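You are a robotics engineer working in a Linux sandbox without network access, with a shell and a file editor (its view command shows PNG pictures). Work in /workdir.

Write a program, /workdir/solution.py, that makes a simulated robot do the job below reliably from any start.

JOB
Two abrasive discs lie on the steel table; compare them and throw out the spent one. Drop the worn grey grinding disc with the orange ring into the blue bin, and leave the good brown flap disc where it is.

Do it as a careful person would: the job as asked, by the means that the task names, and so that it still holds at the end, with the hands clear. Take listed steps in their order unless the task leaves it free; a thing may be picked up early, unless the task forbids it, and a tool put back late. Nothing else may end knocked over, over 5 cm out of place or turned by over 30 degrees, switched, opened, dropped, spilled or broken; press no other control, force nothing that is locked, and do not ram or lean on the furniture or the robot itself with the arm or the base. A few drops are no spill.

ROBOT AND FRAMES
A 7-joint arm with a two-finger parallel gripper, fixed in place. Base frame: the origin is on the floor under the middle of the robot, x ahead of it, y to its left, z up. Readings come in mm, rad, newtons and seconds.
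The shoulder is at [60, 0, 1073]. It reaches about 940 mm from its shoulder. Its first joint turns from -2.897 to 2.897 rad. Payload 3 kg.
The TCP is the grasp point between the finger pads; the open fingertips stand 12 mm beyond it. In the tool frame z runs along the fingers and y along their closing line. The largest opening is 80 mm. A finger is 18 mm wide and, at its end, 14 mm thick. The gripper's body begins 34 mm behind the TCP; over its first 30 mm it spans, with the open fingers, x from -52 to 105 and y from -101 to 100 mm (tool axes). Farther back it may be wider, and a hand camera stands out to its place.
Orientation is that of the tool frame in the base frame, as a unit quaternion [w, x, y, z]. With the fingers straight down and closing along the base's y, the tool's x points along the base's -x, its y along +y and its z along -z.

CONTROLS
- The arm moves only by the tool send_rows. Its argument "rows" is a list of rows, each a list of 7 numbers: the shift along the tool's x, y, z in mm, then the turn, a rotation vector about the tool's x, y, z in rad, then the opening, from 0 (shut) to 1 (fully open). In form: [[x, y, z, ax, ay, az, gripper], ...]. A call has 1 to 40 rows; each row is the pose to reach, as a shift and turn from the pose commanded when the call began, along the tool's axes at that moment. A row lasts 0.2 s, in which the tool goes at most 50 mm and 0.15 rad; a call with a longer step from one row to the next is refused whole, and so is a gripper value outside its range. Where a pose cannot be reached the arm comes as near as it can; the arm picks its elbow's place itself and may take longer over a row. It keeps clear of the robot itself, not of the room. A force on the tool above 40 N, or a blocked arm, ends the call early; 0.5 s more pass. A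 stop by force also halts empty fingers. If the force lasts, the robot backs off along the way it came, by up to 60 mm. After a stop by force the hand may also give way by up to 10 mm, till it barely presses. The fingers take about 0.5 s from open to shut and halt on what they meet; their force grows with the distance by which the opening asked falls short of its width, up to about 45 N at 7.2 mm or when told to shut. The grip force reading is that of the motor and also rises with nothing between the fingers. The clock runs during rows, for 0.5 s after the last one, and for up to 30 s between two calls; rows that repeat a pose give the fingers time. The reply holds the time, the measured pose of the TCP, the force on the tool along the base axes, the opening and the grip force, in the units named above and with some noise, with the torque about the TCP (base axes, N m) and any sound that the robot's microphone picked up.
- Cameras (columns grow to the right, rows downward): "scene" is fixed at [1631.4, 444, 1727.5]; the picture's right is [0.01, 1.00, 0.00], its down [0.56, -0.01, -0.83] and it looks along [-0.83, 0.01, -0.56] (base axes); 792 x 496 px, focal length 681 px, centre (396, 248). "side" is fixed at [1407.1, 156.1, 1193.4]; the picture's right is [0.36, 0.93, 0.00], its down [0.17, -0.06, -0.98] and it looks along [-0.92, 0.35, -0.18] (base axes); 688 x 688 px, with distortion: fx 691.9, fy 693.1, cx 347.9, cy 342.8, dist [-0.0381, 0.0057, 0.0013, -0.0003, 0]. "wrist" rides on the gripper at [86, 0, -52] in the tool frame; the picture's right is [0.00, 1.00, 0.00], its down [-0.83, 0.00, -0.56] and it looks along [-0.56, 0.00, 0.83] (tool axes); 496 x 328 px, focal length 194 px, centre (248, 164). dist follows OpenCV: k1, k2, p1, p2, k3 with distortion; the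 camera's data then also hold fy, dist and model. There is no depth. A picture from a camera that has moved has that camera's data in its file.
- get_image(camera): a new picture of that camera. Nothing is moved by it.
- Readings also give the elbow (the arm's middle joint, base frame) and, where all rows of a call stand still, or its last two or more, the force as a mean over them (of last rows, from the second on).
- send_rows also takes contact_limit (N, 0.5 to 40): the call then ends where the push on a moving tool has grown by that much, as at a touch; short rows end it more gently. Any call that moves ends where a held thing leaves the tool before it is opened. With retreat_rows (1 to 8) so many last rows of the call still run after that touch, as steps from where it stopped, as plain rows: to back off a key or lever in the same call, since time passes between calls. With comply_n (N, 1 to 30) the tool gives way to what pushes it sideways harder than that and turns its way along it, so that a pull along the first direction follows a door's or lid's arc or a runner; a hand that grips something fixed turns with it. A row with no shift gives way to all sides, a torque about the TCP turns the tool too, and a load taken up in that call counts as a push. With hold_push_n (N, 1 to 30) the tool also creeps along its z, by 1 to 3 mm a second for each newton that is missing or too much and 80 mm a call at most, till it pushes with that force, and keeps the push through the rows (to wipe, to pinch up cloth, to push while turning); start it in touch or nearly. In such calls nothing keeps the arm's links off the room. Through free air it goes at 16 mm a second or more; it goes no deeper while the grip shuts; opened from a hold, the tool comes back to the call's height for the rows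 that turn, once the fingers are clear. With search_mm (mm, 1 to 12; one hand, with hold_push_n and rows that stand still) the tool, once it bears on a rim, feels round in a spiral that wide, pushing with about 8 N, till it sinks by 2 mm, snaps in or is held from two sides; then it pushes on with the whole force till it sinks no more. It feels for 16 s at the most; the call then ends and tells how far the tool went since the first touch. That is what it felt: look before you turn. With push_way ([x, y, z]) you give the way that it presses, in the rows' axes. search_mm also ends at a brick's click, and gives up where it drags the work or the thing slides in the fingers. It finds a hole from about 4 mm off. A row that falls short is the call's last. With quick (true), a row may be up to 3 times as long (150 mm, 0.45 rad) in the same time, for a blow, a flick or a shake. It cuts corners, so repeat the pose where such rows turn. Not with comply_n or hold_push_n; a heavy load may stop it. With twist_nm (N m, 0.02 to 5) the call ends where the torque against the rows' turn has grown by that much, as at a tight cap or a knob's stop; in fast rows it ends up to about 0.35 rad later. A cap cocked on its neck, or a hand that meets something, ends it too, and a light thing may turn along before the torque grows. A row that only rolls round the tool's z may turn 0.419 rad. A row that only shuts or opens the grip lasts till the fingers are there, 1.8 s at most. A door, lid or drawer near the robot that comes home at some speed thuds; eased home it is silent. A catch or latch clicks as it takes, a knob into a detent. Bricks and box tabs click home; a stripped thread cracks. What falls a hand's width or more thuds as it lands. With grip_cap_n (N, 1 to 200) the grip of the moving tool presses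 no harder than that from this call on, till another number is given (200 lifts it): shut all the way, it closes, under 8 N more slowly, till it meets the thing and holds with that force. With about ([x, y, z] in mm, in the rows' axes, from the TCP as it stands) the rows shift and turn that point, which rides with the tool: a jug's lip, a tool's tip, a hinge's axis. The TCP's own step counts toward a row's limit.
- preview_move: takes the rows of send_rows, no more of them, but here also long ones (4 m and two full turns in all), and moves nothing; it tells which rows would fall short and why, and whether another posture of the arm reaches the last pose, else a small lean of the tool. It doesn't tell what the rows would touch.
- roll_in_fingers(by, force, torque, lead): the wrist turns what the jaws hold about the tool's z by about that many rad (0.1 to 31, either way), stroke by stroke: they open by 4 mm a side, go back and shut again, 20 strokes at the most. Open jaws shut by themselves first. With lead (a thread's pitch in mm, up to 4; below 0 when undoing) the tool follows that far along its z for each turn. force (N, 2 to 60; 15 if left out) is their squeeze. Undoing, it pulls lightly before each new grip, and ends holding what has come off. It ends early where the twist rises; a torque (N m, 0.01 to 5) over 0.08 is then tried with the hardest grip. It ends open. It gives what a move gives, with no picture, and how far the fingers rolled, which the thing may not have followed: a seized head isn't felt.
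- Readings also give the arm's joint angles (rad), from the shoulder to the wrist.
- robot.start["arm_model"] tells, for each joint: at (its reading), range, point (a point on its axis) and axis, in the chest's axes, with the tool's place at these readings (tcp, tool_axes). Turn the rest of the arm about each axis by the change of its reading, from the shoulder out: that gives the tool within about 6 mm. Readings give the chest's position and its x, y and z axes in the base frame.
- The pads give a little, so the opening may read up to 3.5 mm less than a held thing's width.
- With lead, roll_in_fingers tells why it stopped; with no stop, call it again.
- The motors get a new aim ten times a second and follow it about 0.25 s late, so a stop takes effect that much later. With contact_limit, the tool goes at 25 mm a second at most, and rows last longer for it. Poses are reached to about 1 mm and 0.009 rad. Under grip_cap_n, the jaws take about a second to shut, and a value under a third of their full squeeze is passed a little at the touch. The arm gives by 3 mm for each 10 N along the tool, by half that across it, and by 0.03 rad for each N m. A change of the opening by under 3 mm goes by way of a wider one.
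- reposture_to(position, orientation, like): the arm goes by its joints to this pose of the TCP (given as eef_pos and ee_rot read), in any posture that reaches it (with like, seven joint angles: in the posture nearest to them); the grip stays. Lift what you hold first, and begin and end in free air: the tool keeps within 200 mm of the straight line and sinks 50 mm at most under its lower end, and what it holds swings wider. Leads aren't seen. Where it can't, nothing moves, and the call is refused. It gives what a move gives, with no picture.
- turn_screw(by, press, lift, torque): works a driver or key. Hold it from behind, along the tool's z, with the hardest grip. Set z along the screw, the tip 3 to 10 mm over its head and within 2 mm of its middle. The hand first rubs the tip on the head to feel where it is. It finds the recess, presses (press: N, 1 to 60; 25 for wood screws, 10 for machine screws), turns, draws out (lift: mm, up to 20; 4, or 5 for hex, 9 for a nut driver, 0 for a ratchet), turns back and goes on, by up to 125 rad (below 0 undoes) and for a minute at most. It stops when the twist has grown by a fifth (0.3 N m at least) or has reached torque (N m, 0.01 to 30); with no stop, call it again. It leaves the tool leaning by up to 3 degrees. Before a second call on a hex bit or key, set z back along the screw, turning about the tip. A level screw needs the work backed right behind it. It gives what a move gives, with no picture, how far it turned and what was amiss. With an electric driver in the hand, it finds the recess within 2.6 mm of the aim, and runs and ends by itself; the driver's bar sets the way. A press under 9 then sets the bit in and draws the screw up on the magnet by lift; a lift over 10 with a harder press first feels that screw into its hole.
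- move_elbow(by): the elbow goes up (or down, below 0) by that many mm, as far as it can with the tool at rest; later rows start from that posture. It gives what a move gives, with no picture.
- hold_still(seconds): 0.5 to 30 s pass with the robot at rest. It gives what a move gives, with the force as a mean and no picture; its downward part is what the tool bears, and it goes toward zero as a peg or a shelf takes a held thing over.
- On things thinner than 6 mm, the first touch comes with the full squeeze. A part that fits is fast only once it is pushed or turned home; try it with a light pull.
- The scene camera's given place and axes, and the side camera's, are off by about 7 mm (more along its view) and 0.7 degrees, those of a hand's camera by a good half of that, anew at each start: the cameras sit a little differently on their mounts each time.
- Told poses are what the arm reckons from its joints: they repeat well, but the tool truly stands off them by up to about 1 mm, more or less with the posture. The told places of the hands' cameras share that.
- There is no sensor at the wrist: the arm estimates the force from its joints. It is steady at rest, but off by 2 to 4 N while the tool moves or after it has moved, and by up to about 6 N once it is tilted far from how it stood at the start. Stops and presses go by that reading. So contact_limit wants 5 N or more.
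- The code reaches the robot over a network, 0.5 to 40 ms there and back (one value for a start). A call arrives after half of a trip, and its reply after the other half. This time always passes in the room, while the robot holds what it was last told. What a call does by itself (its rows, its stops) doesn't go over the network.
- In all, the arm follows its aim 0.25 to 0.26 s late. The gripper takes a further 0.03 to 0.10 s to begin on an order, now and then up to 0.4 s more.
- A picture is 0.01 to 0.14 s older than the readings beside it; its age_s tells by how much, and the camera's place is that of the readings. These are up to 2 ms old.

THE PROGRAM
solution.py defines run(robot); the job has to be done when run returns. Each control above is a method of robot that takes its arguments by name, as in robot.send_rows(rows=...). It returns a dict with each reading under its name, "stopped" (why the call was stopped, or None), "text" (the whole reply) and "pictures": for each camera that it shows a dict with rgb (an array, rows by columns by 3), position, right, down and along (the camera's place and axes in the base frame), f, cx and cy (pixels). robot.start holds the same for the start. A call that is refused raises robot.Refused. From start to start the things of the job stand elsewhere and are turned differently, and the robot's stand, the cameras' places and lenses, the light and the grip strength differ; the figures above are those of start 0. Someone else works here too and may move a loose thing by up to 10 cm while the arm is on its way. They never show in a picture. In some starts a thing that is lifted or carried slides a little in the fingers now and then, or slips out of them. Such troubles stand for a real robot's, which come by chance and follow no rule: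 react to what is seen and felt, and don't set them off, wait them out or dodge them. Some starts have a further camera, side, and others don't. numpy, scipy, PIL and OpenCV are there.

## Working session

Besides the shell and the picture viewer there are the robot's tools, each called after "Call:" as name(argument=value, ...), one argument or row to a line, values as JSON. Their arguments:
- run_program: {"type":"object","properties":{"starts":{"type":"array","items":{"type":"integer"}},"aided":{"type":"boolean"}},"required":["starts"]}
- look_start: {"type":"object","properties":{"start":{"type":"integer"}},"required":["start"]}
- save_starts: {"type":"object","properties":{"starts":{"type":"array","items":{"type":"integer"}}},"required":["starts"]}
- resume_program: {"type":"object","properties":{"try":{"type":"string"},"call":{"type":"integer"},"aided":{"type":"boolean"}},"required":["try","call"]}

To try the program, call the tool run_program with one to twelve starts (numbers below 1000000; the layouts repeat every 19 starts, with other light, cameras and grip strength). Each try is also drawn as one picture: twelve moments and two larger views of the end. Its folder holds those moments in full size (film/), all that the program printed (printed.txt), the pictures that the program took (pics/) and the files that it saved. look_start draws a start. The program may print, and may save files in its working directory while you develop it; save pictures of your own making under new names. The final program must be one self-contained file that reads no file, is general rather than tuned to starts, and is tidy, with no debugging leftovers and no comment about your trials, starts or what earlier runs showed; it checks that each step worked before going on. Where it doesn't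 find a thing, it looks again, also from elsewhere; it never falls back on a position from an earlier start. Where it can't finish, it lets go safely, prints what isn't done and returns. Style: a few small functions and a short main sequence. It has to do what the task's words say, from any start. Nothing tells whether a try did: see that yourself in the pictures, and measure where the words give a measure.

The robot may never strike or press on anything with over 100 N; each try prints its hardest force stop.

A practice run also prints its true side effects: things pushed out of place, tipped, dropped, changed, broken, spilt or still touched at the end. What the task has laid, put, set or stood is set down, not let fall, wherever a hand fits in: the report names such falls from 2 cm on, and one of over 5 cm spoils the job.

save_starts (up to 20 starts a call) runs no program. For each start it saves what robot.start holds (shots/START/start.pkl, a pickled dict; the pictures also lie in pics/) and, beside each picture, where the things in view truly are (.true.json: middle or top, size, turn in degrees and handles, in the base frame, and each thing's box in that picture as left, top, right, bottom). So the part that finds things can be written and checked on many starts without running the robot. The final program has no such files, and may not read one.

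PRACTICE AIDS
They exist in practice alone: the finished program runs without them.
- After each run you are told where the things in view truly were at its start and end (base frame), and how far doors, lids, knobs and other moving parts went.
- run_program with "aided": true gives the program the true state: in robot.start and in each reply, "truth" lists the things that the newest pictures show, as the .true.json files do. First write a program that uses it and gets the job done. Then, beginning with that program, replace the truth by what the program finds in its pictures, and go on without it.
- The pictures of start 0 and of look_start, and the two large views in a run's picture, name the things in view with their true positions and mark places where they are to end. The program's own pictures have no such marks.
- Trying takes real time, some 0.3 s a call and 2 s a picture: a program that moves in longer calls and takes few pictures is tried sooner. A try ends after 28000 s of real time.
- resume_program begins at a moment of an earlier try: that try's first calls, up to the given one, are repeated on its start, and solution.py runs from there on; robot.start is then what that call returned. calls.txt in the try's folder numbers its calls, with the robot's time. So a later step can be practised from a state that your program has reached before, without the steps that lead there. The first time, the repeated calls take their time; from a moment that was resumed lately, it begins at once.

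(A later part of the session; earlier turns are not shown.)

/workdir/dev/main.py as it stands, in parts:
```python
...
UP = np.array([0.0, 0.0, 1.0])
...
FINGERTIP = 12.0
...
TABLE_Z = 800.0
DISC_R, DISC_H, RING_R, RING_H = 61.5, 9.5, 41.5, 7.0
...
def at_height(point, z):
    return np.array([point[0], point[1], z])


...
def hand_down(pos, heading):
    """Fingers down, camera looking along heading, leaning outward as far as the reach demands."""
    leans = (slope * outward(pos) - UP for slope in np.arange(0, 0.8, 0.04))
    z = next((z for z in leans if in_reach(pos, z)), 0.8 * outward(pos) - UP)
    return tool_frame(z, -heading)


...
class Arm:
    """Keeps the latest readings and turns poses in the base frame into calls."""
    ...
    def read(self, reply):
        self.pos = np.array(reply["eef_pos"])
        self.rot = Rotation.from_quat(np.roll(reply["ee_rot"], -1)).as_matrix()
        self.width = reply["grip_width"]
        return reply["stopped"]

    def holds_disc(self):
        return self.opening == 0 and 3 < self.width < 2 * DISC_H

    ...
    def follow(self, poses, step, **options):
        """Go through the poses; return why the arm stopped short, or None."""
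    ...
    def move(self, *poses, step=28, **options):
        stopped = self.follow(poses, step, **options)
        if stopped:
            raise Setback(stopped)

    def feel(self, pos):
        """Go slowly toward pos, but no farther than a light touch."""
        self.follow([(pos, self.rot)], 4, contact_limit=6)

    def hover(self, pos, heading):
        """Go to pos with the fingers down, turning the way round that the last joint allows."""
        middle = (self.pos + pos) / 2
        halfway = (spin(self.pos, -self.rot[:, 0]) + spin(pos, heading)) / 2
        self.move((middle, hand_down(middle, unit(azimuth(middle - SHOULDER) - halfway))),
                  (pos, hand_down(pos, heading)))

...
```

```bash
cd /workdir; cut -c1-230 runs/010_start14/log.txt | sed -n 36,130p
```

```text
18 send_rows g<follow<move<pinch t 31.5 p [171.8, 568.5, 999.3] F [-0.3, 0.7, 0.1] w 80.0 q [1.02, 0.18, 0.37, 2.04, -0.08, 0.93, -0.93] 
19 reposture_to g<reposture<pinch<pick_up t 35.2 p [171.8, 568.6, 915.0] F [-0.4, 0.0, -0.5] w 80.0 q [1.84, 0.41, -0.22, 2.39, -2.24, 1.28, 1.35] 
20 get_image {'camera': 'wrist'} g<picture<pinch<pick_up [('worn', [255.0, 649.0, 805.0], -18.0, 0), ('offc', [581.0, 489.0, 862.0], 147.0, 0), ('four', [578.0, 734.0, 803.0], 51.0, 0), ('plyw', [565.0, 500.0, 813.0], 122.0, 0), (
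       best_circle 0.0s (([253.1, 649.1, 807. ]), (0.3648272))
21 send_rows g<follow<move<pinch t 37.0 p [189.2, 585.3, 804.3] F [0.3, 0.4, -1.6] w 44.0 q [1.79, 0.75, -0.19, 2.2, -2.26, 1.34, 1.5] 
22 send_rows g<follow<feel<take_rim t 40.2 p [220.9, 618.4, 804.8] F [0.5, 0.1, -0.2] w 44.0 q [1.74, 0.8, -0.21, 2.08, -2.31, 1.27, 1.48] 
23 send_rows g<set_grip<take_rim<pinch t 41.7 p [221.3, 618.3, 804.9] F [0.5, 0.6, -0.3] w 9.4 q [1.73, 0.8, -0.21, 2.08, -2.31, 1.27, 1.48] 
24 send_rows g<follow<move<swing_up t 43.0 p [221.4, 618.7, 826.5] F [0.6, 1.5, -2.7] w 9.4 q [1.73, 0.74, -0.22, 2.12, -2.32, 1.25, 1.46] 
25 send_rows g<follow<move<swing_up t 46.8 p [298.1, 694.8, 1062.2] F [0.1, 1.0, -4.3] w 9.3 q [1.09, 0.39, 0.19, 1.72, -0.53, 0.62, -0.74] 
26 send_rows g<follow<move<drop_into_bin t 49.4 p [490.7, 528.6, 1069.0] F [2.9, -2.2, -2.2] w 0.0 q [0.69, 0.21, 0.21, 1.98, -0.24, 0.46, -1.29] STOP stopped in row 11: the held thing left the tool; the commanded pose is
      TEXT ['heard: thud']
27 send_rows g<set_grip<withdraw<throw_out t 51.0 p [487.5, 531.6, 1068.3] F [-0.3, -0.3, -1.5] w 80.0 q [0.69, 0.21, 0.21, 1.98, -0.23, 0.46, -1.3] 
28 send_rows g<follow<withdraw<throw_out t 52.7 p [470.0, 514.1, 1112.3] F [-0.5, 0.4, -1.0] w 80.0 q [0.67, 0.09, 0.24, 2.03, -0.17, 0.53, -1.34] 
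29 send_rows g<follow<move<hover t 59.2 p [550.3, 497.9, 1077.6] F [0.3, 0.3, -2.1] w 80.0 q [0.81, 0.48, -0.02, 1.39, 0.01, 1.28, 0.95] 
30 send_rows g<follow<move<hover t 61.0 p [565.0, 493.6, 1071.2] F [-0.2, 1.0, -1.4] w 80.0 q [0.83, 0.52, -0.08, 1.34, 0.04, 1.29, 1.34] 
31 get_image {'camera': 'wrist'} g<picture<view_bin<throw_out [('worn', [524.0, 660.0, 809.0], -103.0, 176), ('offc', [581.0, 489.0, 862.0], 147.0, 0), ('four', [579.0, 734.0, 804.0], 51.0, 0), ('plyw', [565.0, 500.0, 813.0], 122.
       find_bin 0.1s Bin(centre=([579.2, 492.3, 800. ]), angle=(0.9899139473176836))
       disc_in_bin 0.0s False
32 reposture_to g<reposture<look_at<find_again t 64.7 p [473.3, 384.4, 1130.5] F [0.9, -0.7, -0.4] w 80.0 q [0.67, 0.01, 0.08, 1.9, -0.0, 1.23, -0.85] 
33 get_image {'camera': 'wrist'} g<picture<look_at<find_again [('worn', [524.0, 660.0, 809.0], -103.0, 176), ('offc', [581.0, 489.0, 862.0], 147.0, 0), ('four', [579.0, 734.0, 804.0], 51.0, 0), ('plyw', [557.0, 434.0, 813.0], 159.
34 reposture_to g<reposture<look_at<find_again t 66.7 p [389.0, 412.6, 1129.6] F [1.4, -0.3, -1.4] w 80.0 q [0.88, -0.1, 0.02, 2.03, 0.0, 1.2, 0.0] 
35 get_image {'camera': 'wrist'} g<picture<look_at<find_again [('worn', [524.0, 660.0, 809.0], -103.0, 176), ('offc', [581.0, 489.0, 862.0], 147.0, 0), ('four', [579.0, 734.0, 804.0], 51.0, 0), ('plyw', [557.0, 434.0, 813.0], 159.
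36 reposture_to g<reposture<look_at<find_again t 68.5 p [342.9, 488.6, 1130.2] F [0.4, 1.6, -0.7] w 80.0 q [0.92, 0.02, 0.12, 1.89, -0.0, 1.24, 0.85] 
37 get_image {'camera': 'wrist'} g<picture<look_at<find_again [('worn', [524.0, 660.0, 809.0], -103.0, 176), ('offc', [581.0, 489.0, 862.0], 147.0, 0), ('four', [579.0, 734.0, 804.0], 51.0, 0), ('plyw', [557.0, 434.0, 813.0], 159.
       best_rim 0.1s (([522.6, 660.8, 804.8]), (0.5108962))
       find_fallen 1.8s (([522.6, 660.8, 804.8]), ([0., 0., 1.]))
38 reposture_to g<reposture<look_at<overview t 72.3 p [335.2, 393.1, 1130.1] F [-0.4, 1.0, -1.0] w 80.0 q [0.9, -0.24, 0.06, 2.19, 0.01, 1.2, -0.01] 
39 get_image {'camera': 'wrist'} g<picture<look_at<overview [('worn', [524.0, 660.0, 809.0], -103.0, 176), ('offc', [581.0, 489.0, 862.0], 147.0, 0), ('four', [579.0, 734.0, 804.0], 51.0, 0), ('plyw', [557.0, 434.0, 813.0], 159.0,
       find_edge 0.3s Edge(inward=([0.7, 0.7, 0. ]), along=([-0.7,  0.7,  0. ]), point=([362.8, 501. , 800. ]), extent=([-225.6,  225.6]))
       find_bin 0.0s Bin(centre=([579.7, 490.7, 800. ]), angle=(0.9877906138494726))
40 send_rows g<follow<move<hover t 75.0 p [380.2, 519.0, 1000.1] F [0.5, -1.0, -0.8] w 80.0 q [0.92, 0.26, 0.1, 1.92, -0.02, 0.96, 0.24] 
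41 get_image {'camera': 'wrist'} g<picture<slide_to_edge<pick_up [('worn', [524.0, 660.0, 809.0], -103.0, 176), ('offc', [581.0, 489.0, 862.0], 147.0, 0), ('four', [579.0, 734.0, 804.0], 51.0, 0), ('plyw', [565.0, 500.0, 813.0], 1
       best_circle 0.0s (([574.6, 730.8, 807. ]), (0.012075866))
       best_rim 0.0s (([523.4, 654.2, 804.8]), (0.44267002))
       find_edge 0.3s Edge(inward=([0.7, 0.7, 0. ]), along=([-0.7,  0.7,  0. ]), point=([368.1, 498.4, 800. ]), extent=([-225.6,  225.6]))
       find_bin 0.1s Bin(centre=([580.3, 492. , 800. ]), angle=(0.9814161485919527))
       find_clutter 0.0s 405
       plan_route 0.0s [[523.4 654.2 804.8] [523.4 654.2 804.8] [336.1 565.5 804.8]]
       plan_press 0.2s (([-14.2,  14.1,   0. ]), ([ 0.9, -0.5,  0. ]))
42 send_rows g<follow<move<hover t 79.6 p [503.5, 658.7, 950.7] F [0.1, 0.6, -0.2] w 7.8 q [1.05, 0.92, -0.13, 1.0, 0.11, 1.15, 1.47] 
43 send_rows g<follow<move<drag t 80.7 p [510.0, 668.6, 916.7] F [0.3, 0.4, -1.8] w 7.8 q [1.04, 0.98, -0.12, 0.99, 0.12, 1.06, 1.46] 
44 send_rows g<follow<feel<drag t 86.5 p [509.4, 668.4, 826.8] F [-0.6, -0.5, -1.0] w 7.8 q [1.04, 1.11, -0.11, 0.98, 0.12, 0.94, 1.45] STOP stopped in row 26: the force on the tool changed by as much as was ask
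45 get_image {'camera': 'wrist'} g<picture<drag<slide_to_edge [('worn', [524.0, 661.0, 809.0], -103.0, 176), ('offc', [581.0, 489.0, 862.0], 147.0, 0), ('four', [579.0, 735.0, 804.0], 51.0, 0), ('plyw', [565.0, 500.0, 813.0], 122.
       best_circle 0.0s (([512.4, 673.2, 807. ]), (0.0024503865))
       best_rim 0.0s (([500.9, 672.2, 804.8]), (0.39222512))
46 send_rows g<follow<move<drag t 87.7 p [509.4, 668.0, 841.8] F [-0.1, 0.0, -0.6] w 7.8 q [1.04, 1.08, -0.11, 1.0, 0.12, 0.95, 1.45] 
47 send_rows g<follow<move<drag t 89.4 p [502.7, 659.4, 956.5] F [0.7, 1.0, -2.2] w 80.0 q [1.05, 0.87, -0.11, 1.07, 0.1, 1.09, 1.46] 
48 send_rows g<follow<move<hover t 93.4 p [373.1, 529.1, 1000.2] F [0.2, 0.1, -0.6] w 80.0 q [0.94, 0.27, 0.11, 1.9, -0.04, 0.97, 0.28] 
49 get_image {'camera': 'wrist'} g<picture<slide_to_edge<pick_up [('worn', [524.0, 661.0, 809.0], -103.0, 176), ('offc', [581.0, 489.0, 862.0], 147.0, 0), ('four', [579.0, 735.0, 804.0], 51.0, 0), ('plyw', [565.0, 500.0, 813.0], 1
       best_circle 0.0s (([574.2, 731.9, 807. ]), (0.0099503))
       best_rim 0.0s (([521.1, 663.4, 804.8]), (0.4806223))
       find_edge 0.3s Edge(inward=([0.7, 0.7, 0. ]), along=([-0.7,  0.7,  0. ]), point=([362.6, 503.8, 800. ]), extent=([-225.6,  225.6]))
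       find_bin 0.1s Bin(centre=([580., 492., 800.]), angle=(0.9831280988194744))
       find_clutter 0.0s 430
       plan_route 0.0s [[521.1 663.4 804.8] [521.1 663.4 804.8] [330.5 570.8 804.8]]
       plan_press 0.2s (([-20. ,  -0.1,   0. ]), ([ 0.9, -0.5,  0. ]))
50 send_rows g<follow<move<hover t 98.0 p [496.0, 656.9, 951.5] F [-1.0, -0.8, -1.4] w 7.7 q [1.03, 0.93, -0.08, 0.97, 0.08, 1.21, 1.47] 
51 send_rows g<follow<move<drag t 99.2 p [500.6, 664.2, 916.7] F [-0.9, -0.2, -0.1] w 7.7 q [1.03, 0.96, -0.09, 1.0, 0.07, 1.1, 1.48] 
52 send_rows g<follow<feel<drag t 104.9 p [501.3, 663.2, 825.4] F [-1.1, -1.0, -0.9] w 7.8 q [1.03, 1.1, -0.08, 0.99, 0.08, 0.98, 1.48] STOP stopped in row 26: the force on the tool changed by as much as was ask
53 get_image {'camera': 'wrist'} g<picture<drag<slide_to_edge [('worn', [524.0, 661.0, 809.0], -103.0, 176), ('offc', [581.0, 489.0, 862.0], 147.0, 0), ('four', [579.0, 735.0, 804.0], 51.0, 0), ('plyw', [565.0, 500.0, 813.0], 122.
       best_circle 0.0s (([513.1, 669.4, 807. ]), (0.003010298))
       best_rim 0.0s (([547.1, 664.6, 804.8]), (0.4724384))
54 send_rows g<follow<move<drag t 106.1 p [501.5, 663.5, 840.0] F [-0.6, -0.2, -2.4] w 7.7 q [1.03, 1.07, -0.08, 1.0, 0.07, 0.99, 1.48] 
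55 send_rows g<follow<move<drag t 107.8 p [496.4, 656.0, 955.4] F [-0.2, 0.9, -0.4] w 79.8 q [1.03, 0.88, -0.08, 1.05, 0.07, 1.13, 1.48] 
56 send_rows g<follow<move<hover t 111.8 p [371.9, 529.9, 1000.2] F [-0.1, 0.0, -2.4] w 79.8 q [0.9, 0.27, 0.15, 1.91, -0.05, 0.96, 0.28] 
57 get_image {'camera': 'wrist'} g<picture<slide_to_edge<pick_up [('worn', [524.0, 661.0, 809.0], -103.0, 176), ('offc', [581.0, 489.0, 862.0], 147.0, 0), ('four', [579.0, 735.0, 804.0], 51.0, 0), ('plyw', [565.0, 500.0, 813.0], 1
       best_circle 0.0s (([575.2, 731.2, 807. ]), (0.014066733))
       best_rim 0.0s (([522. , 659.2, 804.8]), (0.46244836))
       find_edge 0.3s Edge(inward=([0.7, 0.7, 0. ]), along=([-0.7,  0.7,  0. ]), point=([364.2, 501.6, 800. ]), extent=([-225.6,  225.6]))
       find_bin 0.1s Bin(centre=([579.7, 491.5, 800. ]), angle=(0.9812111133436797))
       find_clutter 0.0s 426
       plan_route 0.0s [[522.  659.2 804.8] [522.  659.2 804.8] [332.5 568.8 804.8]]
       plan_press 0.2s (([-20.,   0.,   0.]), ([ 0.9, -0.5,  0. ]))
58 send_rows g<follow<move<hover t 116.4 p [498.0, 653.5, 949.8] F [0.3, 0.6, -1.2] w 7.4 q [1.01, 0.93, -0.06, 0.97, 0.05, 1.22, 1.49] 
59 send_rows g<follow<move<drag t 117.6 p [503.1, 659.4, 916.8] F [-0.3, 0.7, -0.6] w 7.4 q [1.01, 0.99, -0.06, 0.94, 0.05, 1.17, 1.49] 
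60 send_rows g<follow<feel<drag t 123.4 p [502.7, 660.0, 825.7] F [1.2, 1.1, 0.2] w 7.4 q [1.01, 1.11, -0.05, 0.96, 0.05, 1.02, 1.49] STOP stopped in row 27: the force on the tool changed by as much as was ask
61 get_image {'camera': 'wrist'} g<picture<drag<slide_to_edge [('worn', [524.0, 661.0, 809.0], -104.0, 176), ('offc', [581.0, 489.0, 862.0], 147.0, 0), ('four', [579.0, 735.0, 804.0], 51.0, 0), ('plyw', [565.0, 500.0, 813.0], 122.
       best_circle 0.0s (([522. , 647.2, 807. ]), (0.005356335))
       best_rim 0.0s (([549. , 666.7, 804.8]), (0.5177232))
62 send_rows g<follow<move<drag t 124.6 p [502.7, 659.8, 840.4] F [-0.4, 0.4, 0.3] w 7.4 q [1.01, 1.09, -0.05, 0.96, 0.05, 1.04, 1.49] 
63 send_rows g<follow<move<drag t 126.3 p [499.1, 652.8, 955.4] F [1.4, 0.7, -0.2] w 80.0 q [1.01, 0.9, -0.05, 0.99, 0.04, 1.2, 1.49] 
64 send_rows g<follow<move<hover t 130.3 p [373.4, 528.0, 999.7] F [0.4, 0.5, -0.1] w 80.0 q [0.87, 0.27, 0.18, 1.9, -0.06, 0.97, 0.28] 
65 get_image {'camera': 'wrist'} g<picture<slide_to_edge<pick_up [('worn', [524.0, 661.0, 809.0], -104.0, 176), ('offc', [581.0, 489.0, 862.0], 147.0, 0), ('four', [579.0, 735.0, 804.0], 51.0, 0), ('plyw', [565.0, 500.0, 813.0], 1
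       best_circle 0.0s (([575.1, 732.3, 807. ]), (0.014181711))
       best_rim 0.0s (([521. , 663.3, 804.8]), (0.47678995))
       find_edge 0.3s Edge(inward=([0.7, 0.7, 0. ]), along=([-0.7,  0.7,  0. ]), point=([362.4, 503.6, 800. ]), extent=([-225.6,  225.6]))
       find_bin 0.1s Bin(centre=([579.6, 492.1, 800. ]), angle=(0.983460302048112))
       find_clutter 0.0s 437
       plan_route 0.0s [[521.  663.3 804.8] [521.  663.3 804.8] [330.4 570.7 804.8]]
       plan_press 0.2s (([-20. ,  -0.1,   0. ]), ([ 0.9, -0.5,  0. ]))
66 send_rows g<follow<move<hover t 134.9 p [496.7, 656.5, 952.0] F [-0.3, 0.0, -0.5] w 8.5 q [1.0, 0.93, -0.04, 0.96, 0.03, 1.22, 1.49] 
67 send_rows g<follow<move<drag t 136.1 p [501.4, 663.6, 916.9] F [0.5, 1.0, -1.2] w 8.5 q [1.0, 0.96, -0.03, 1.0, 0.03, 1.1, 1.49] 
68 send_rows g<follow<feel<drag t 141.8 p [501.5, 663.6, 825.6] F [-0.8, -0.6, 1.2] w 8.6 q [1.0, 1.09, -0.03, 1.0, 0.03, 0.97, 1.49] STOP stopped in row 26: the force on the tool changed by as much as was ask
69 get_image {'camera': 'wrist'} g<picture<drag<slide_to_edge [('worn', [524.0, 661.0, 809.0], -104.0, 176), ('offc', [581.0, 489.0, 862.0], 147.0, 0), ('four', [579.0, 735.0, 804.0], 51.0, 0), ('plyw', [565.0, 500.0, 813.0], 122.
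       best_circle 0.0s (([527. , 647.8, 807. ]), (0.0023476747))
```

View /workdir/runs/010_start14/film.png

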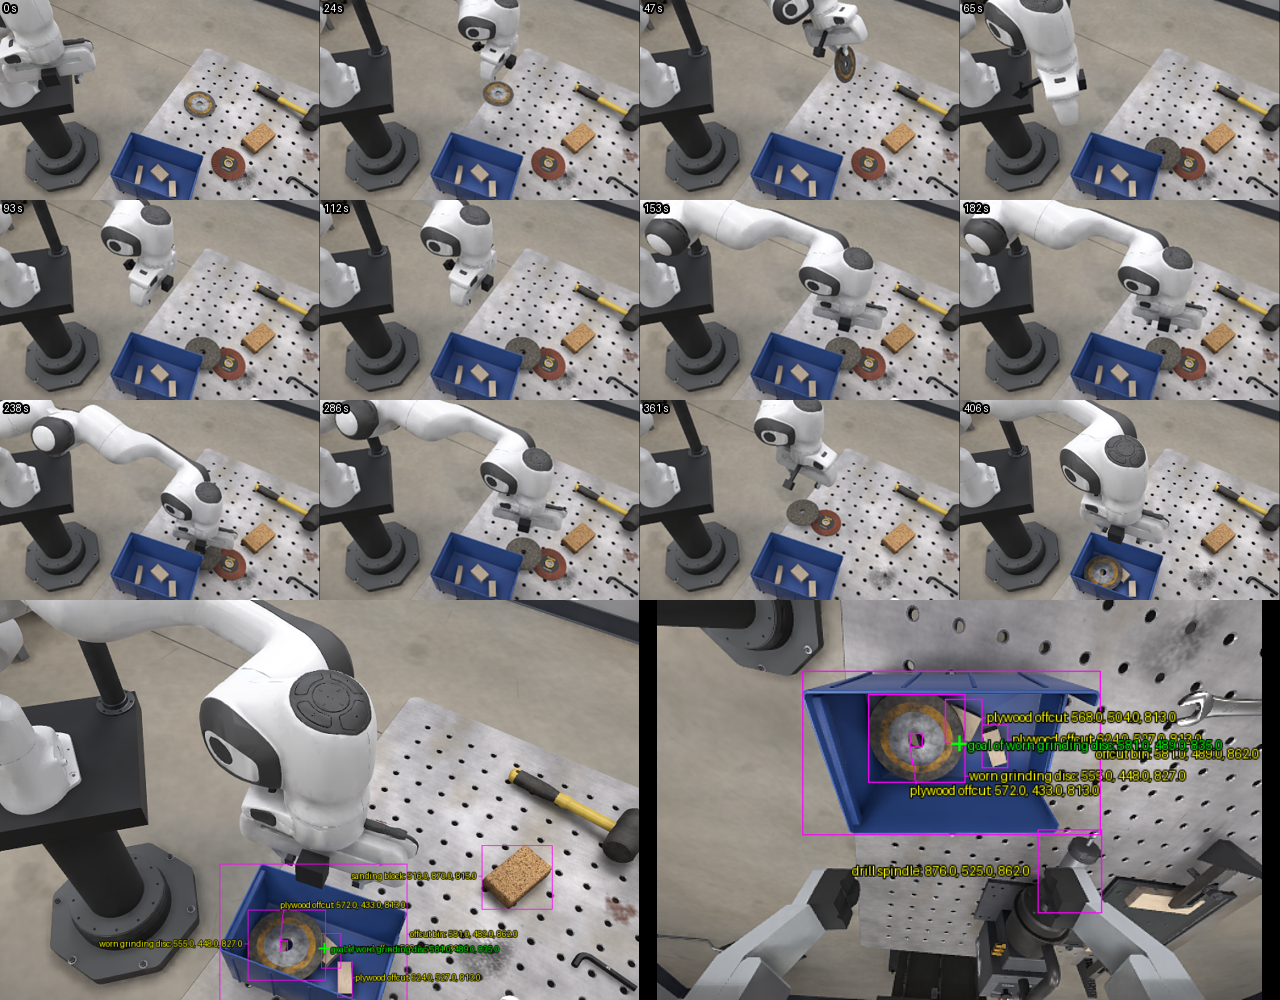

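```bash
cd /workdir; grep -nE "take_rim|swing_up|drop_into_bin|pick_standing|TEXT|find_fallen|view_bin" runs/010_start3/log.txt | cut -c1-220; python3 dev/rel.py '010_*'
```

```text
41:22 send_rows g<follow<feel<take_rim t 40.1 p [167.9, 677.3, 805.5] F [0.2, 1.4, -0.4] w 44.0 q [1.72, 0.87, -0.11, 1.89, -2.22, 1.26, 1.31] 
42:23 send_rows g<set_grip<take_rim<pinch t 41.4 p [167.9, 677.3, 805.3] F [0.0, 2.1, -1.5] w 9.5 q [1.72, 0.87, -0.11, 1.89, -2.22, 1.26, 1.32] 
43:24 send_rows g<follow<move<swing_up t 42.7 p [167.8, 676.7, 827.0] F [-0.7, 1.6, -2.1] w 9.5 q [1.72, 0.81, -0.11, 1.92, -2.22, 1.24, 1.3] 
44:25 send_rows g<follow<move<swing_up t 46.5 p [244.3, 754.6, 1061.9] F [1.6, 2.0, 0.9] w 0.0 q [1.09, 0.56, 0.36, 1.48, -0.69, 0.79, -0.59] 
45:      TEXT ['heard: thud']
49:29 get_image {'camera': 'wrist'} g<picture<view_bin<throw_out [('worn', [222.0, 742.0, 805.0], 163.0, 0), ('offc', [618.0, 373.0, 862.0], -154.0, 0), ('four', [581.0, 721.0, 803.0], 65.0, 0), ('plyw', [600.0, 365.0, 8
59:       find_fallen 1.8s (([223.3, 741.1, 804.8]), ([0., 0., 1.]))
96:55 send_rows g<follow<feel<take_rim t 98.3 p [159.9, 683.1, 804.6] F [0.4, 0.8, 0.0] w 43.7 q [1.73, 0.88, -0.11, 1.86, -2.2, 1.25, 1.31] 
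97:56 send_rows g<set_grip<take_rim<pinch t 99.6 p [159.7, 683.2, 804.9] F [-0.3, 1.9, 0.6] w 9.5 q [1.73, 0.88, -0.11, 1.86, -2.2, 1.25, 1.31] 
98:57 send_rows g<follow<move<swing_up t 101.0 p [160.3, 682.9, 826.6] F [-1.7, 2.6, -2.9] w 9.5 q [1.73, 0.83, -0.12, 1.9, -2.2, 1.24, 1.29] 
99:58 send_rows g<follow<move<swing_up t 104.2 p [236.0, 758.9, 1011.9] F [0.4, 2.3, 2.2] w 0.0 q [1.15, 0.59, 0.28, 1.55, -0.86, 0.64, -0.4] STOP stopped in row 14: the held thing left the tool; the commanded pose is
103:62 get_image {'camera': 'wrist'} g<picture<view_bin<throw_out [('worn', [224.0, 746.0, 805.0], 164.0, 0), ('offc', [618.0, 373.0, 862.0], -154.0, 0), ('four', [581.0, 721.0, 803.0], 65.0, 0), ('plyw', [600.0, 365.0, 
113:       find_fallen 1.8s (([224.9, 744.3, 804.8]), ([0., 0., 1.]))
150:88 send_rows g<follow<feel<take_rim t 156.0 p [160.0, 682.7, 804.1] F [1.3, 2.0, 0.6] w 43.5 q [1.74, 0.89, -0.12, 1.86, -2.21, 1.26, 1.31] 
151:89 send_rows g<set_grip<take_rim<pinch t 157.5 p [159.6, 682.7, 804.8] F [0.1, 1.6, 2.8] w 9.5 q [1.74, 0.89, -0.11, 1.86, -2.21, 1.26, 1.31] 
152:90 send_rows g<follow<move<swing_up t 158.8 p [159.9, 682.6, 826.5] F [-1.0, 1.9, -2.3] w 9.5 q [1.73, 0.83, -0.12, 1.9, -2.21, 1.25, 1.29] 
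153:91 send_rows g<follow<move<swing_up t 162.6 p [238.3, 759.1, 1062.5] F [2.3, 0.1, -0.1] w 0.0 q [1.09, 0.57, 0.37, 1.45, -0.68, 0.81, -0.59] 
154:      TEXT ['heard: thud']
158:95 get_image {'camera': 'wrist'} g<picture<view_bin<throw_out [('worn', [317.0, 843.0, 805.0], 105.0, 180), ('offc', [618.0, 373.0, 862.0], -154.0, 0), ('four', [581.0, 721.0, 803.0], 65.0, 0), ('plyw', [600.0, 365.0
170:       find_fallen 1.9s (([316.5, 839.7, 804.8]), ([0., 0., 1.]))
231:132 send_rows g<follow<feel<take_rim t 249.6 p [154.4, 686.3, 804.4] F [1.0, 0.9, 1.3] w 44.0 q [1.75, 0.89, -0.12, 1.84, -2.18, 1.25, 1.29] 
232:133 send_rows g<set_grip<take_rim<pinch t 250.9 p [154.3, 686.4, 804.8] F [0.3, 1.0, 3.1] w 9.5 q [1.75, 0.89, -0.12, 1.84, -2.18, 1.25, 1.29] 
233:134 send_rows g<follow<move<swing_up t 252.2 p [154.9, 686.5, 826.3] F [0.3, 1.1, -0.1] w 9.5 q [1.74, 0.84, -0.12, 1.88, -2.18, 1.24, 1.28] 
234:135 send_rows g<follow<move<swing_up t 255.9 p [231.8, 763.4, 1061.8] F [1.9, 1.7, 0.0] w 9.5 q [1.11, 0.58, 0.37, 1.43, -0.69, 0.83, -0.57] 
235:136 send_rows g<follow<move<drop_into_bin t 258.8 p [426.7, 549.7, 1066.6] F [3.6, -1.5, 1.4] w 0.0 q [0.65, 0.17, 0.36, 2.04, -0.46, 0.49, -0.99] STOP stopped in row 12: the held thing left the tool; the commanded p
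236:      TEXT ['heard: thud']
240:140 get_image {'camera': 'wrist'} g<picture<view_bin<throw_out [('worn', [454.0, 701.0, 805.0], -171.0, 0), ('offc', [618.0, 373.0, 862.0], -154.0, 0), ('four', [581.0, 721.0, 803.0], 65.0, 0), ('plyw', [600.0, 365.0
250:       find_fallen 1.7s (([453.8, 696.4, 804.8]), ([0., 0., 1.]))
288:167 send_rows g<follow<feel<take_rim t 316.7 p [270.4, 573.6, 804.4] F [-1.0, 1.2, -1.0] w 44.0 q [1.56, 0.74, -0.14, 2.21, -2.44, 1.36, 1.51] 
289:168 send_rows g<set_grip<take_rim<pinch t 318.0 p [270.3, 573.8, 804.9] F [-1.6, 1.8, 1.1] w 9.5 q [1.56, 0.74, -0.14, 2.21, -2.44, 1.36, 1.52] 
290:169 send_rows g<follow<move<swing_up t 319.3 p [270.5, 573.2, 826.7] F [-0.3, 2.1, -3.1] w 9.5 q [1.56, 0.68, -0.14, 2.24, -2.45, 1.34, 1.5] 
291:170 send_rows g<follow<move<swing_up t 323.1 p [349.0, 651.6, 1061.5] F [2.0, 1.9, -1.8] w 9.5 q [0.99, 0.32, 0.19, 1.83, -0.47, 0.55, -0.84] 
292:171 send_rows g<follow<move<drop_into_bin t 326.6 p [596.0, 362.3, 1072.1] F [0.0, 2.8, 1.0] w 9.5 q [0.49, 0.1, 0.1, 2.12, -0.04, 0.41, -1.7] 
294:173 get_image {'camera': 'wrist'} g<picture<view_bin<drop_into_bin [('worn', [598.0, 368.0, 1025.0], 26.0, 90), ('offc', [618.0, 373.0, 862.0], -154.0, 0), ('four', [581.0, 721.0, 803.0], 65.0, 0), ('plyw', [600.0, 3
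297:174 send_rows g<follow<move<drop_into_bin t 333.4 p [622.8, 363.0, 1061.7] F [2.3, 0.1, -1.3] w 9.5 q [0.56, 0.37, -0.07, 1.61, 0.31, 1.16, -0.07] 
298:175 get_image {'camera': 'wrist'} g<picture<drop_into_bin<throw_out [('worn', [618.0, 374.0, 1016.0], 10.0, 105), ('offc', [618.0, 373.0, 862.0], -154.0, 0), ('four', [581.0, 721.0, 803.0], 65.0, 0), ('plyw', [600.0,
301:176 send_rows g<follow<feel<drop_into_bin t 339.9 p [621.1, 362.5, 942.0] F [2.3, 2.0, -1.1] w 9.5 q [0.55, 0.49, -0.04, 1.74, 0.35, 0.92, -0.14] 
302:177 send_rows g<follow<feel<drop_into_bin t 341.8 p [622.7, 362.6, 927.8] F [1.5, 1.4, -0.1] w 9.5 q [0.55, 0.51, -0.03, 1.74, 0.36, 0.89, -0.15] STOP stopped in row 6: the force on the tool changed by as much as was
303:178 send_rows g<set_grip<release<drop_into_bin t 343.3 p [622.6, 362.5, 927.3] F [1.6, 0.7, -0.5] w 79.9 q [0.55, 0.51, -0.03, 1.74, 0.36, 0.89, -0.15] 
307:182 get_image {'camera': 'wrist'} g<picture<view_bin<throw_out [('worn', [635.0, 331.0, 827.0], -23.0, 180), ('offc', [618.0, 373.0, 862.0], -154.0, 0), ('four', [581.0, 721.0, 803.0], 65.0, 0), ('plyw', [598.0, 369.
010_start0       low 923 z 927 touch held [-1. -3.] 75 end [ -6. -26.] (827.0, 1) A[ 0. -0.]0/0 B[ 1. -3.]1/0 M[ 13. -15.]-16/0
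010_start1       low 923 z 928 touch held [-1.  2.] 75 end [-0. 50.] (827.0, 0) A[-0.  2.]0/0 B[-1.  0.]0/0 M[-0. -3.]0/0
010_start11      low 924 z 927 touch held [-1.  3.] 75 end [ 2. 42.] (827.0, 0) A[27. 15.]0/0 B[-0. -1.]1/0 M[ 4. -9.]13/0
010_start14      low 923 z 923       held [4. 3.] 75 end [-1. 49.] (827.0, 0) A[-13.  -8.]0/0 B[-0. -0.]0/0 M[-1. -5.]1/0
010_start15      low 923 z 928 touch held [2. 0.] 105 end [ 4. 42.] (827.0, 180) A[-0.  0.]0/0 B[ 1. -0.]0/0 M[ 0. -9.]3/0
010_start16      low 923 z 928 touch held [ 2. -8.] 105 end [  5. -33.] (827.0, 163) A[0. 0.]0/0 B[ 62. -18.]40/0 M[10. -5.]-6/0
010_start2       low 929 z 929       held [-0.  6.] 75 end [-5. 35.] (827.0, 0) B[ 1. -3.]-3/0 M[  5. -19.]8/0
010_start3       low 923 z 927 touch held [-0. -1.] 105 end [ 3. 45.] (827.0, 180) A[ 0. -1.]0/0 B[ 0. -0.]0/0 M[-0. -5.]0/0
010_start4       low 923 z 928 touch held [ 2. -1.] 75 end [ -0. -27.] (826.0, 16) A[1. 0.]0/0 B[ 1. -1.]-1/0 M[ 21. -35.]-49/0
010_start5       low 923 z 928 touch held [-2.  4.] 75 end [-3. 43.] (827.0, 0) A[0. 0.]0/0 B[-1.  0.]0/0 M[ -0. -10.]3/0
010_start6       low 923 z 925 touch held [1. 4.] 105 end [-7. 49.] (823.0, 166) A[43. 34.]1/0 B[-1.  1.]0/0 M[13. -6.]16/0
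010_start7       low 923 z 926 touch held [ 1. -4.] 75 end [ -7. -20.] (826.0, 16) A[ 0. -1.]0/0 B[ 0. -1.]0/0 M[ 15. -21.]-22/0
```

```bash
cd /workdir; for d in runs/0*; do if grep -q "left the tool" $d/log.txt 2>/dev/null; then echo $d; grep -E "set_grip<take_rim|set_grip<pinch|left the tool" $d/log.txt | cut -c1-200; fi; done; cut -c1-200 runs/010_start14/log.txt | grep -nE "move<drag|get_image.*drag" | tail -22
```

```text
runs/007_start16
24 send_rows g<set_grip<pinch t 49.4 p [372.1, 541.5, 804.9] F [1.5, -0.2, 1.1] w 9.5 q [1.36, 0.74, -0.18, 2.21, -2.68, 1.34, 1.59] 
27 send_rows g<follow<move t 58.3 p [474.4, 568.2, 1055.9] F [1.7, -0.6, -2.1] w 0.0 q [0.58, 0.55, 0.48, 1.39, -0.26, 1.26, -0.61] STOP stopped in row 9: the held thing left the tool; the commanded p
      TEXT ['heard: thud', 'stopped in row 9: the held thing left the tool; the commanded pose is now the measured one']
runs/008_start10
23 send_rows g<set_grip<pinch t 39.6 p [288.0, 556.7, 804.8] F [0.2, -1.9, -1.6] w 9.5 q [1.53, 0.73, -0.15, 2.25, -2.5, 1.37, 1.55] 
26 send_rows g<follow<move t 47.9 p [522.9, 477.0, 1062.0] F [1.9, -1.4, -0.6] w 0.0 q [0.75, 0.36, 0.06, 1.6, -0.02, 1.18, -0.72] STOP stopped in row 11: the held thing left the tool; the commanded p
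      TEXT ['heard: thud', 'stopped in row 11: the held thing left the tool; the commanded pose is now the measured one']
runs/008_start14
23 send_rows g<set_grip<pinch t 41.6 p [221.0, 619.5, 804.6] F [-0.3, 0.5, -1.0] w 9.4 q [1.72, 0.8, -0.2, 2.08, -2.31, 1.28, 1.46] 
26 send_rows g<follow<move t 49.9 p [350.9, 629.1, 1057.0] F [0.4, 0.2, -0.6] w 0.0 q [0.99, 0.47, 0.18, 1.45, -0.09, 1.22, -0.36] STOP stopped in row 11: the held thing left the tool; the commanded p
      TEXT ['heard: thud', 'stopped in row 11: the held thing left the tool; the commanded pose is now the measured one']
runs/009_start14
23 send_rows g<set_grip<take_rim<pinch t 42.0 p [221.8, 619.9, 804.9] F [-0.2, 0.4, 0.1] w 9.3 q [1.76, 0.81, -0.24, 2.07, -2.3, 1.26, 1.48] 
25 send_rows g<follow<move<swing_upright t 47.4 p [277.2, 673.6, 1041.8] F [0.5, -0.6, -1.2] w 0.0 q [1.06, 0.47, 0.27, 1.54, -0.21, 1.05, -0.97] STOP stopped in row 18: the held thing left the tool; 
48 send_rows g<set_grip<take_rim<pinch t 90.5 p [219.6, 612.5, 805.0] F [0.6, 1.2, -0.6] w 9.4 q [1.69, 0.78, -0.16, 2.1, -2.33, 1.3, 1.46] 
runs/009_start16
24 send_rows g<set_grip<take_rim<pinch t 52.4 p [372.6, 541.4, 805.0] F [2.9, -0.4, 0.1] w 9.5 q [1.37, 0.74, -0.19, 2.21, -2.69, 1.34, 1.6] 
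27 send_rows g<follow<move<hover t 61.7 p [656.7, 457.0, 1071.4] F [3.3, -0.5, -0.5] w 0.0 q [0.36, 0.71, 0.48, 1.11, -0.32, 1.34, -1.56] STOP stopped in row 12: the held thing left the tool; the comm
42 send_rows g<set_grip<take_rim<pick_standing t 91.8 p [577.1, 498.4, 906.7] F [2.2, -0.9, -0.2] w 9.5 q [0.81, 0.7, -0.05, 1.47, 0.05, 0.97, 1.44] 
43 send_rows g<follow<move<pick_standing t 93.8 p [577.0, 498.5, 1015.8] F [0.2, -0.7, -0.8] w 0.0 q [0.81, 0.58, -0.05, 1.38, 0.03, 1.18, 1.45] STOP stopped in row 7: the held thing left the tool; th
57 send_rows g<set_grip<take_rim<pick_standing t 117.7 p [574.6, 496.5, 906.6] F [3.3, -0.3, 0.8] w 9.1 q [0.82, 0.69, -0.07, 1.49, 0.05, 0.96, 1.44] 
runs/010_start14
23 send_rows g<set_grip<take_rim<pinch t 41.7 p [221.3, 618.3, 804.9] F [0.5, 0.6, -0.3] w 9.4 q [1.73, 0.8, -0.21, 2.08, -2.31, 1.27, 1.48] 
26 send_rows g<follow<move<drop_into_bin t 49.4 p [490.7, 528.6, 1069.0] F [2.9, -2.2, -2.2] w 0.0 q [0.69, 0.21, 0.21, 1.98, -0.24, 0.46, -1.29] STOP stopped in row 11: the held thing left the tool; 
182 send_rows g<set_grip<take_rim<pinch t 373.2 p [300.4, 537.7, 807.3] F [-0.7, -0.5, 3.0] w 9.8 q [1.51, 0.71, -0.16, 2.3, -2.53, 1.42, 1.58] 
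runs/010_start3
23 send_rows g<set_grip<take_rim<pinch t 41.4 p [167.9, 677.3, 805.3] F [0.0, 2.1, -1.5] w 9.5 q [1.72, 0.87, -0.11, 1.89, -2.22, 1.26, 1.32] 
56 send_rows g<set_grip<take_rim<pinch t 99.6 p [159.7, 683.2, 804.9] F [-0.3, 1.9, 0.6] w 9.5 q [1.73, 0.88, -0.11, 1.86, -2.2, 1.25, 1.31] 
58 send_rows g<follow<move<swing_up t 104.2 p [236.0, 758.9, 1011.9] F [0.4, 2.3, 2.2] w 0.0 q [1.15, 0.59, 0.28, 1.55, -0.86, 0.64, -0.4] STOP stopped in row 14: the held thing left the tool; the com
89 send_rows g<set_grip<take_rim<pinch t 157.5 p [159.6, 682.7, 804.8] F [0.1, 1.6, 2.8] w 9.5 q [1.74, 0.89, -0.11, 1.86, -2.21, 1.26, 1.31] 
133 send_rows g<set_grip<take_rim<pinch t 250.9 p [154.3, 686.4, 804.8] F [0.3, 1.0, 3.1] w 9.5 q [1.75, 0.89, -0.12, 1.84, -2.18, 1.25, 1.29] 
136 send_rows g<follow<move<drop_into_bin t 258.8 p [426.7, 549.7, 1066.6] F [3.6, -1.5, 1.4] w 0.0 q [0.65, 0.17, 0.36, 2.04, -0.46, 0.49, -0.99] STOP stopped in row 12: the held thing left the tool;
168 send_rows g<set_grip<take_rim<pinch t 318.0 p [270.3, 573.8, 804.9] F [-1.6, 1.8, 1.1] w 9.5 q [1.56, 0.74, -0.14, 2.21, -2.44, 1.36, 1.52] 
236:123 get_image {'camera': 'wrist'} g<picture<drag<slide_to_edge [('worn', [526.0, 664.0, 809.0], -104.0, 176), ('offc', [581.0, 489.0, 862.0], 147.0, 0), ('four', [581.0, 737.0, 804.0], 50.0, 0), ('ply
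239:124 send_rows g<follow<move<drag t 257.7 p [501.9, 660.1, 840.3] F [0.0, 1.3, -1.6] w 7.5 q [1.25, 1.17, -0.53, 0.93, 0.53, 1.12, 1.32] 
240:125 send_rows g<follow<move<drag t 259.4 p [498.3, 654.2, 955.4] F [-0.9, 0.4, -0.8] w 79.5 q [1.27, 0.98, -0.55, 0.96, 0.47, 1.26, 1.33] 
251:129 send_rows g<follow<move<drag t 269.1 p [503.4, 665.8, 917.0] F [-0.2, 0.4, -0.1] w 7.0 q [1.25, 1.05, -0.52, 0.94, 0.49, 1.18, 1.33] 
253:131 get_image {'camera': 'wrist'} g<picture<drag<slide_to_edge [('worn', [526.0, 664.0, 809.0], -104.0, 176), ('offc', [581.0, 489.0, 862.0], 147.0, 0), ('four', [581.0, 737.0, 804.0], 50.0, 0), ('ply
256:132 send_rows g<follow<move<drag t 276.1 p [502.7, 666.3, 840.3] F [-0.9, 0.1, -1.5] w 7.0 q [1.25, 1.16, -0.52, 0.94, 0.54, 1.07, 1.31] 
257:133 send_rows g<follow<move<drag t 277.8 p [497.1, 658.2, 955.5] F [-0.5, 0.8, -1.0] w 80.0 q [1.29, 0.95, -0.55, 1.03, 0.48, 1.19, 1.32] 
268:137 send_rows g<follow<move<drag t 287.5 p [503.1, 661.8, 916.5] F [1.0, 0.1, 0.3] w 8.2 q [1.26, 1.03, -0.52, 0.98, 0.49, 1.16, 1.32] 
270:139 get_image {'camera': 'wrist'} g<picture<drag<slide_to_edge [('worn', [526.0, 664.0, 809.0], -104.0, 176), ('offc', [581.0, 489.0, 862.0], 147.0, 0), ('four', [581.0, 737.0, 804.0], 50.0, 0), ('ply
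273:140 send_rows g<follow<move<drag t 294.6 p [503.1, 662.3, 839.7] F [-1.3, 0.0, -0.7] w 8.2 q [1.26, 1.14, -0.51, 0.98, 0.53, 1.05, 1.31] 
274:141 send_rows g<follow<move<drag t 296.3 p [498.2, 656.1, 954.8] F [-0.8, -0.3, -2.0] w 79.8 q [1.28, 0.95, -0.54, 1.02, 0.47, 1.2, 1.32] 
285:145 send_rows g<follow<move<drag t 306.0 p [504.2, 667.5, 916.7] F [-0.8, -0.5, -1.4] w 7.5 q [1.25, 1.04, -0.5, 0.95, 0.47, 1.16, 1.33] 
287:147 get_image {'camera': 'wrist'} g<picture<drag<slide_to_edge [('worn', [526.0, 664.0, 809.0], -104.0, 176), ('offc', [581.0, 489.0, 862.0], 147.0, 0), ('four', [581.0, 737.0, 804.0], 50.0, 0), ('ply
290:148 send_rows g<follow<move<drag t 318.4 p [320.5, 583.7, 824.5] F [2.7, 1.8, 10.4] w 7.0 q [1.66, 0.68, -0.51, 1.91, 0.53, 0.59, 1.33] 
291:149 send_rows g<follow<move<drag t 319.1 p [319.6, 582.2, 824.3] F [1.7, 3.4, 8.2] w 8.2 q [1.65, 0.67, -0.51, 1.92, 0.53, 0.59, 1.33] 
292:150 send_rows g<follow<move<drag t 320.2 p [319.2, 580.4, 834.8] F [-0.5, 0.6, 0.6] w 7.5 q [1.66, 0.65, -0.52, 1.93, 0.51, 0.62, 1.34] 
293:151 send_rows g<follow<move<drag t 322.0 p [319.1, 579.7, 949.7] F [-0.9, -0.2, -2.5] w 79.5 q [1.74, 0.44, -0.63, 1.92, 0.34, 0.81, 1.45] 
322:167 send_rows g<follow<move<drag t 344.9 p [343.4, 583.0, 917.0] F [0.1, -0.6, -0.2] w 8.8 q [1.07, 0.48, 0.05, 1.82, -0.03, 0.85, 0.36] 
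324:169 get_image {'camera': 'wrist'} g<picture<drag<slide_to_edge [('worn', [342.0, 579.0, 808.0], -104.0, 175), ('offc', [581.0, 489.0, 862.0], 147.0, 0), ('four', [399.0, 653.0, 804.0], 49.0, 0), ('ply
327:170 send_rows g<follow<move<drag t 352.1 p [332.9, 571.8, 825.8] F [-0.1, 0.2, 10.9] w 8.6 q [1.08, 0.6, 0.05, 1.89, -0.05, 0.64, 0.38] 
328:171 send_rows g<follow<move<drag t 353.2 p [331.2, 570.0, 834.5] F [-1.1, -0.8, -1.3] w 8.8 q [1.07, 0.58, 0.06, 1.9, -0.04, 0.67, 0.38] 
329:172 send_rows g<follow<move<drag t 355.0 p [330.9, 569.9, 949.2] F [-0.3, 1.0, -1.6] w 79.8 q [1.06, 0.38, 0.08, 1.88, -0.03, 0.88, 0.37] 
```

```bash
cd /workdir; python3 - <<'E'
import glob,re,ast,numpy as np
np.set_printoptions(precision=0,suppress=True,linewidth=200)
seen={}
for d in sorted(glob.glob('runs/0*')):
    s=int(d.split('start')[1])%19
    try:L=open(d+'/log.txt').read().split('\n')
    except: continue
    T={}
    for l in L:
        if ' get_image ' in l and '[(' in l:
            for t in ast.literal_eval(l[l.index('[('):]): T.setdefault(t[0],t)
    e=[l for l in L if 'check_camera 0' in l]
    if not e or 'four' not in T: continue
    p=np.array([float(x) for x in re.search(r'point=\(\[(.*?)\]',e[0]).group(1).split(',')])
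    g=[l for l in L if 'set_grip<take_rim' in l or 'set_grip<pinch' in l]
    if not g: continue
    g=ast.literal_eval(re.search(r' p (\[.*?\])',g[0]).group(1))
    f=lambda c:np.array([(c[0]+c[1]-p[0]-p[1])/2**.5,(c[1]-c[0])/2**.5])
    a=f(g)+[115,0];b=f(T['offc'][1]);F=f(T['four'][1])
    pts=np.linspace(a,b,50)
    seen[s]=(f(T['worn'][1]),'spot',f(g),'bin',b,(T['offc'][2]-90-45+90)%180-90,'flap',F,'min dist',round(np.linalg.norm(pts-F,axis=1).min()),'len',round(np.linalg.norm(a-b)))
for s in sorted(seen): print(s,*seen[s])
E
head -50 runs/010_start14/calls.txt | tail -22
```

```text
0 [105. 268.] spot [-17. 265.] bin [ 130. -320.] -62.0 flap [323. -25.] min dist 209 len 586
1 [184. 298.] spot [-18. 296.] bin [ 100. -247.] -34.0 flap [293. 150.] min dist 195 len 543
2 [ 53. 248.] spot [-18. 247.] bin [ 220. -170.] -80.0 flap [261.  62.] min dist 105 len 435
3 [132. 359.] spot [-17. 360.] bin [  86. -173.] 71.0 flap [306.  99.] min dist 214 len 534
4 [183. 322.] spot [-19. 349.] bin [110.  77.] -79.0 flap [288.  40.] min dist 182 len 273
5 [108. 100.] spot [-19. 119.] bin [ 158. -177.] -18.0 flap [308.  23.] min dist 188 len 303
6 [146. 163.] spot [-19. 164.] bin [ 123. -144.] 19.0 flap [288.  40.] min dist 180 len 310
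7 [149. 234.] spot [-17. 234.] bin [ 170. -125.] -39.0 flap [324. 116.] min dist 198 len 367
8 [135. 381.] spot [-19. 382.] bin [183. -72.] 15.0 flap [267. 151.] min dist 124 len 462
9 [ 70. 210.] spot [-19. 210.] bin [ 103. -240.] -39.0 flap [339. -49.] min dist 239 len 450
10 [111. 188.] spot [-17. 189.] bin [ 167. -249.] -88.0 flap [311.   8.] min dist 183 len 443
11 [85. 75.] spot [-16. 114.] bin [ 185. -193.] -48.0 flap [333.  40.] min dist 206 len 319
12 [114. 165.] spot [-19. 164.] bin [  65. -297.] -80.0 flap [287.  40.] min dist 199 len 462
13 [150. 263.] spot [-17. 262.] bin [ 155. -234.] 88.0 flap [326. 118.] min dist 210 len 500
14 [121. 279.] spot [-20. 281.] bin [143. -65.] 12.0 flap [314. 110.] min dist 194 len 349
15 [108. 106.] spot [-17. 125.] bin [ 241. -108.] 6.0 flap [306.  95.] min dist 161 len 274
16 [174. -22.] spot [-17. 119.] bin [ 160. -189.] 1.0 flap [288. 140.] min dist 190 len 314
17 [167. 120.] spot [-22. 131.] bin [ 140. -173.] -62.0 flap [343.   1.] min dist 227 len 308
18 [ 64. 197.] spot [-20. 208.] bin [122. -67.] -79.0 flap [452. -88.] min dist 331 len 276
29 59.2 s send_rows
30 61.0 s send_rows
31 61.0 s get_image
32 64.7 s reposture_to
33 64.8 s get_image
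34 66.7 s reposture_to
35 66.7 s get_image
36 68.5 s reposture_to
37 68.6 s get_image
38 72.3 s reposture_to
39 72.3 s get_image
40 75.0 s send_rows
41 75.0 s get_image
42 79.6 s send_rows
43 80.7 s send_rows
44 86.5 s send_rows
45 86.5 s get_image
46 87.7 s send_rows
47 89.4 s send_rows
48 93.4 s send_rows
49 93.4 s get_image
50 98.0 s send_rows
```

```bash
cd /workdir; cat > dev/x1.py <<'E'

def show(arm,tag):
    r=arm.robot.get_image(camera='scene')
    print(tag,[(t['name'][:4],t['centre'],t['yaw'],t['tilt']) for t in r.get('truth') or [] if t['name'][:4] in ('worn','four')])
def run(robot):
    arm=Arm(robot)
    disc=np.array([524,660,805.]); way=np.array([-0.8,-0.6,0]); heading=np.array([-0.84,0.545,0])
    press=at_height(disc+53*np.array([-0.6,-0.8,0]),TABLE_Z+DISC_H+FINGERTIP)
    arm.opening=0.0
    arm.hover(press+130*UP,heading)
    arm.move((press+30*UP,hand_down(press,heading)))
    arm.feel(press-5*UP)
    print(arm.pos)
    for k in range(3):
        arm.follow([(arm.pos+15*way,arm.rot)],4,hold_push_n=5,push_way=(-arm.rot[2]).tolist()) 
        print(arm.pos); show(arm,k)
    arm.move((arm.pos+100*UP,arm.rot)); show(arm,'end')
E
sed 's/return self.opening == 0 and 3/return False and 3/' dev/main.py | cat - dev/x1.py > solution.py
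```

```text
(no output)
```

Call:
resume_program(
  try="010_start14",
  call=37,
  aided=true,
)

```text
start 14: the program ran to its end; ended at 84 s after 11 calls; force stops 0; side effects: none; picture: runs/011_start14/film.png
truly, at the start (base frame, mm): worn grinding disc middle [322.0, 717.0, 805.0], turned -18.0 degrees; offcut bin middle [581.0, 489.0, 862.0], turned 147.0 degrees; four-and-a-half-inch coarse flap disc middle [578.0, 734.0, 803.0], turned 51.0 degrees; plywood offcut middle [557.0, 434.0, 813.0], turned 159.0 degrees; plywood offcut middle [565.0, 500.0, 813.0], turned 122.0 degrees
truly, at the end (base frame, mm): worn grinding disc middle [521.0, 662.0, 809.0], turned -107.0 degrees; offcut bin middle [561.0, 478.0, 862.0], turned 150.0 degrees; four-and-a-half-inch coarse flap disc middle [579.0, 734.0, 804.0], turned 51.0 degrees; plywood offcut middle [543.0, 488.0, 813.0], turned 126.0 degrees; plywood offcut middle [601.0, 519.0, 813.0], turned 170.0 degrees; plywood offcut middle [540.0, 420.0, 813.0], turned 163.0 degrees; sanding block middle [516.0, 870.0, 815.0], turned -65.0 degrees; nineteen-millimetre spanner middle [778.0, 848.0, 805.0], turned -123.0 degrees; drill spindle middle [876.0, 525.0, 862.0], turned to -0.0 degrees (shut 0.0, open 360.0); hex key middle [707.0, 933.0, 805.0], turned -145.0 degrees
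truly, parts that move: drill spindle turns from 0 (shut) to 360 (open) degrees: -0 at the start, -0 to -0 on the way, -0 at the end
[493.2 618.4 852.1]
[481.1 609.3 852.4]
0 [('worn', [524.0, 660.0, 809.0], -103.0, 176), ('four', [579.0, 734.0, 804.0], 51.0, 0)]
[469.3 600.5 852.4]
1 [('worn', [523.0, 661.0, 809.0], -104.0, 176), ('four', [579.0, 734.0, 804.0], 51.0, 0)]
[457.8 591.5 852.2]
2 [('worn', [521.0, 662.0, 809.0], -107.0, 176), ('four', [579.0, 734.0, 804.0], 51.0, 0)]
end [('worn', [521.0, 662.0, 809.0], -107.0, 176), ('four', [579.0, 734.0, 804.0], 51.0, 0)]
```

```bash
cd /workdir; sed -i 's/heading=np.array(\[-0.84,0.545,0\])/heading=np.array([0.84,-0.545,0])/' dev/x1.py; sed 's/return self.opening == 0 and 3/return False and 3/' dev/main.py | cat - dev/x1.py > solution.py
```

```text
(no output)
```

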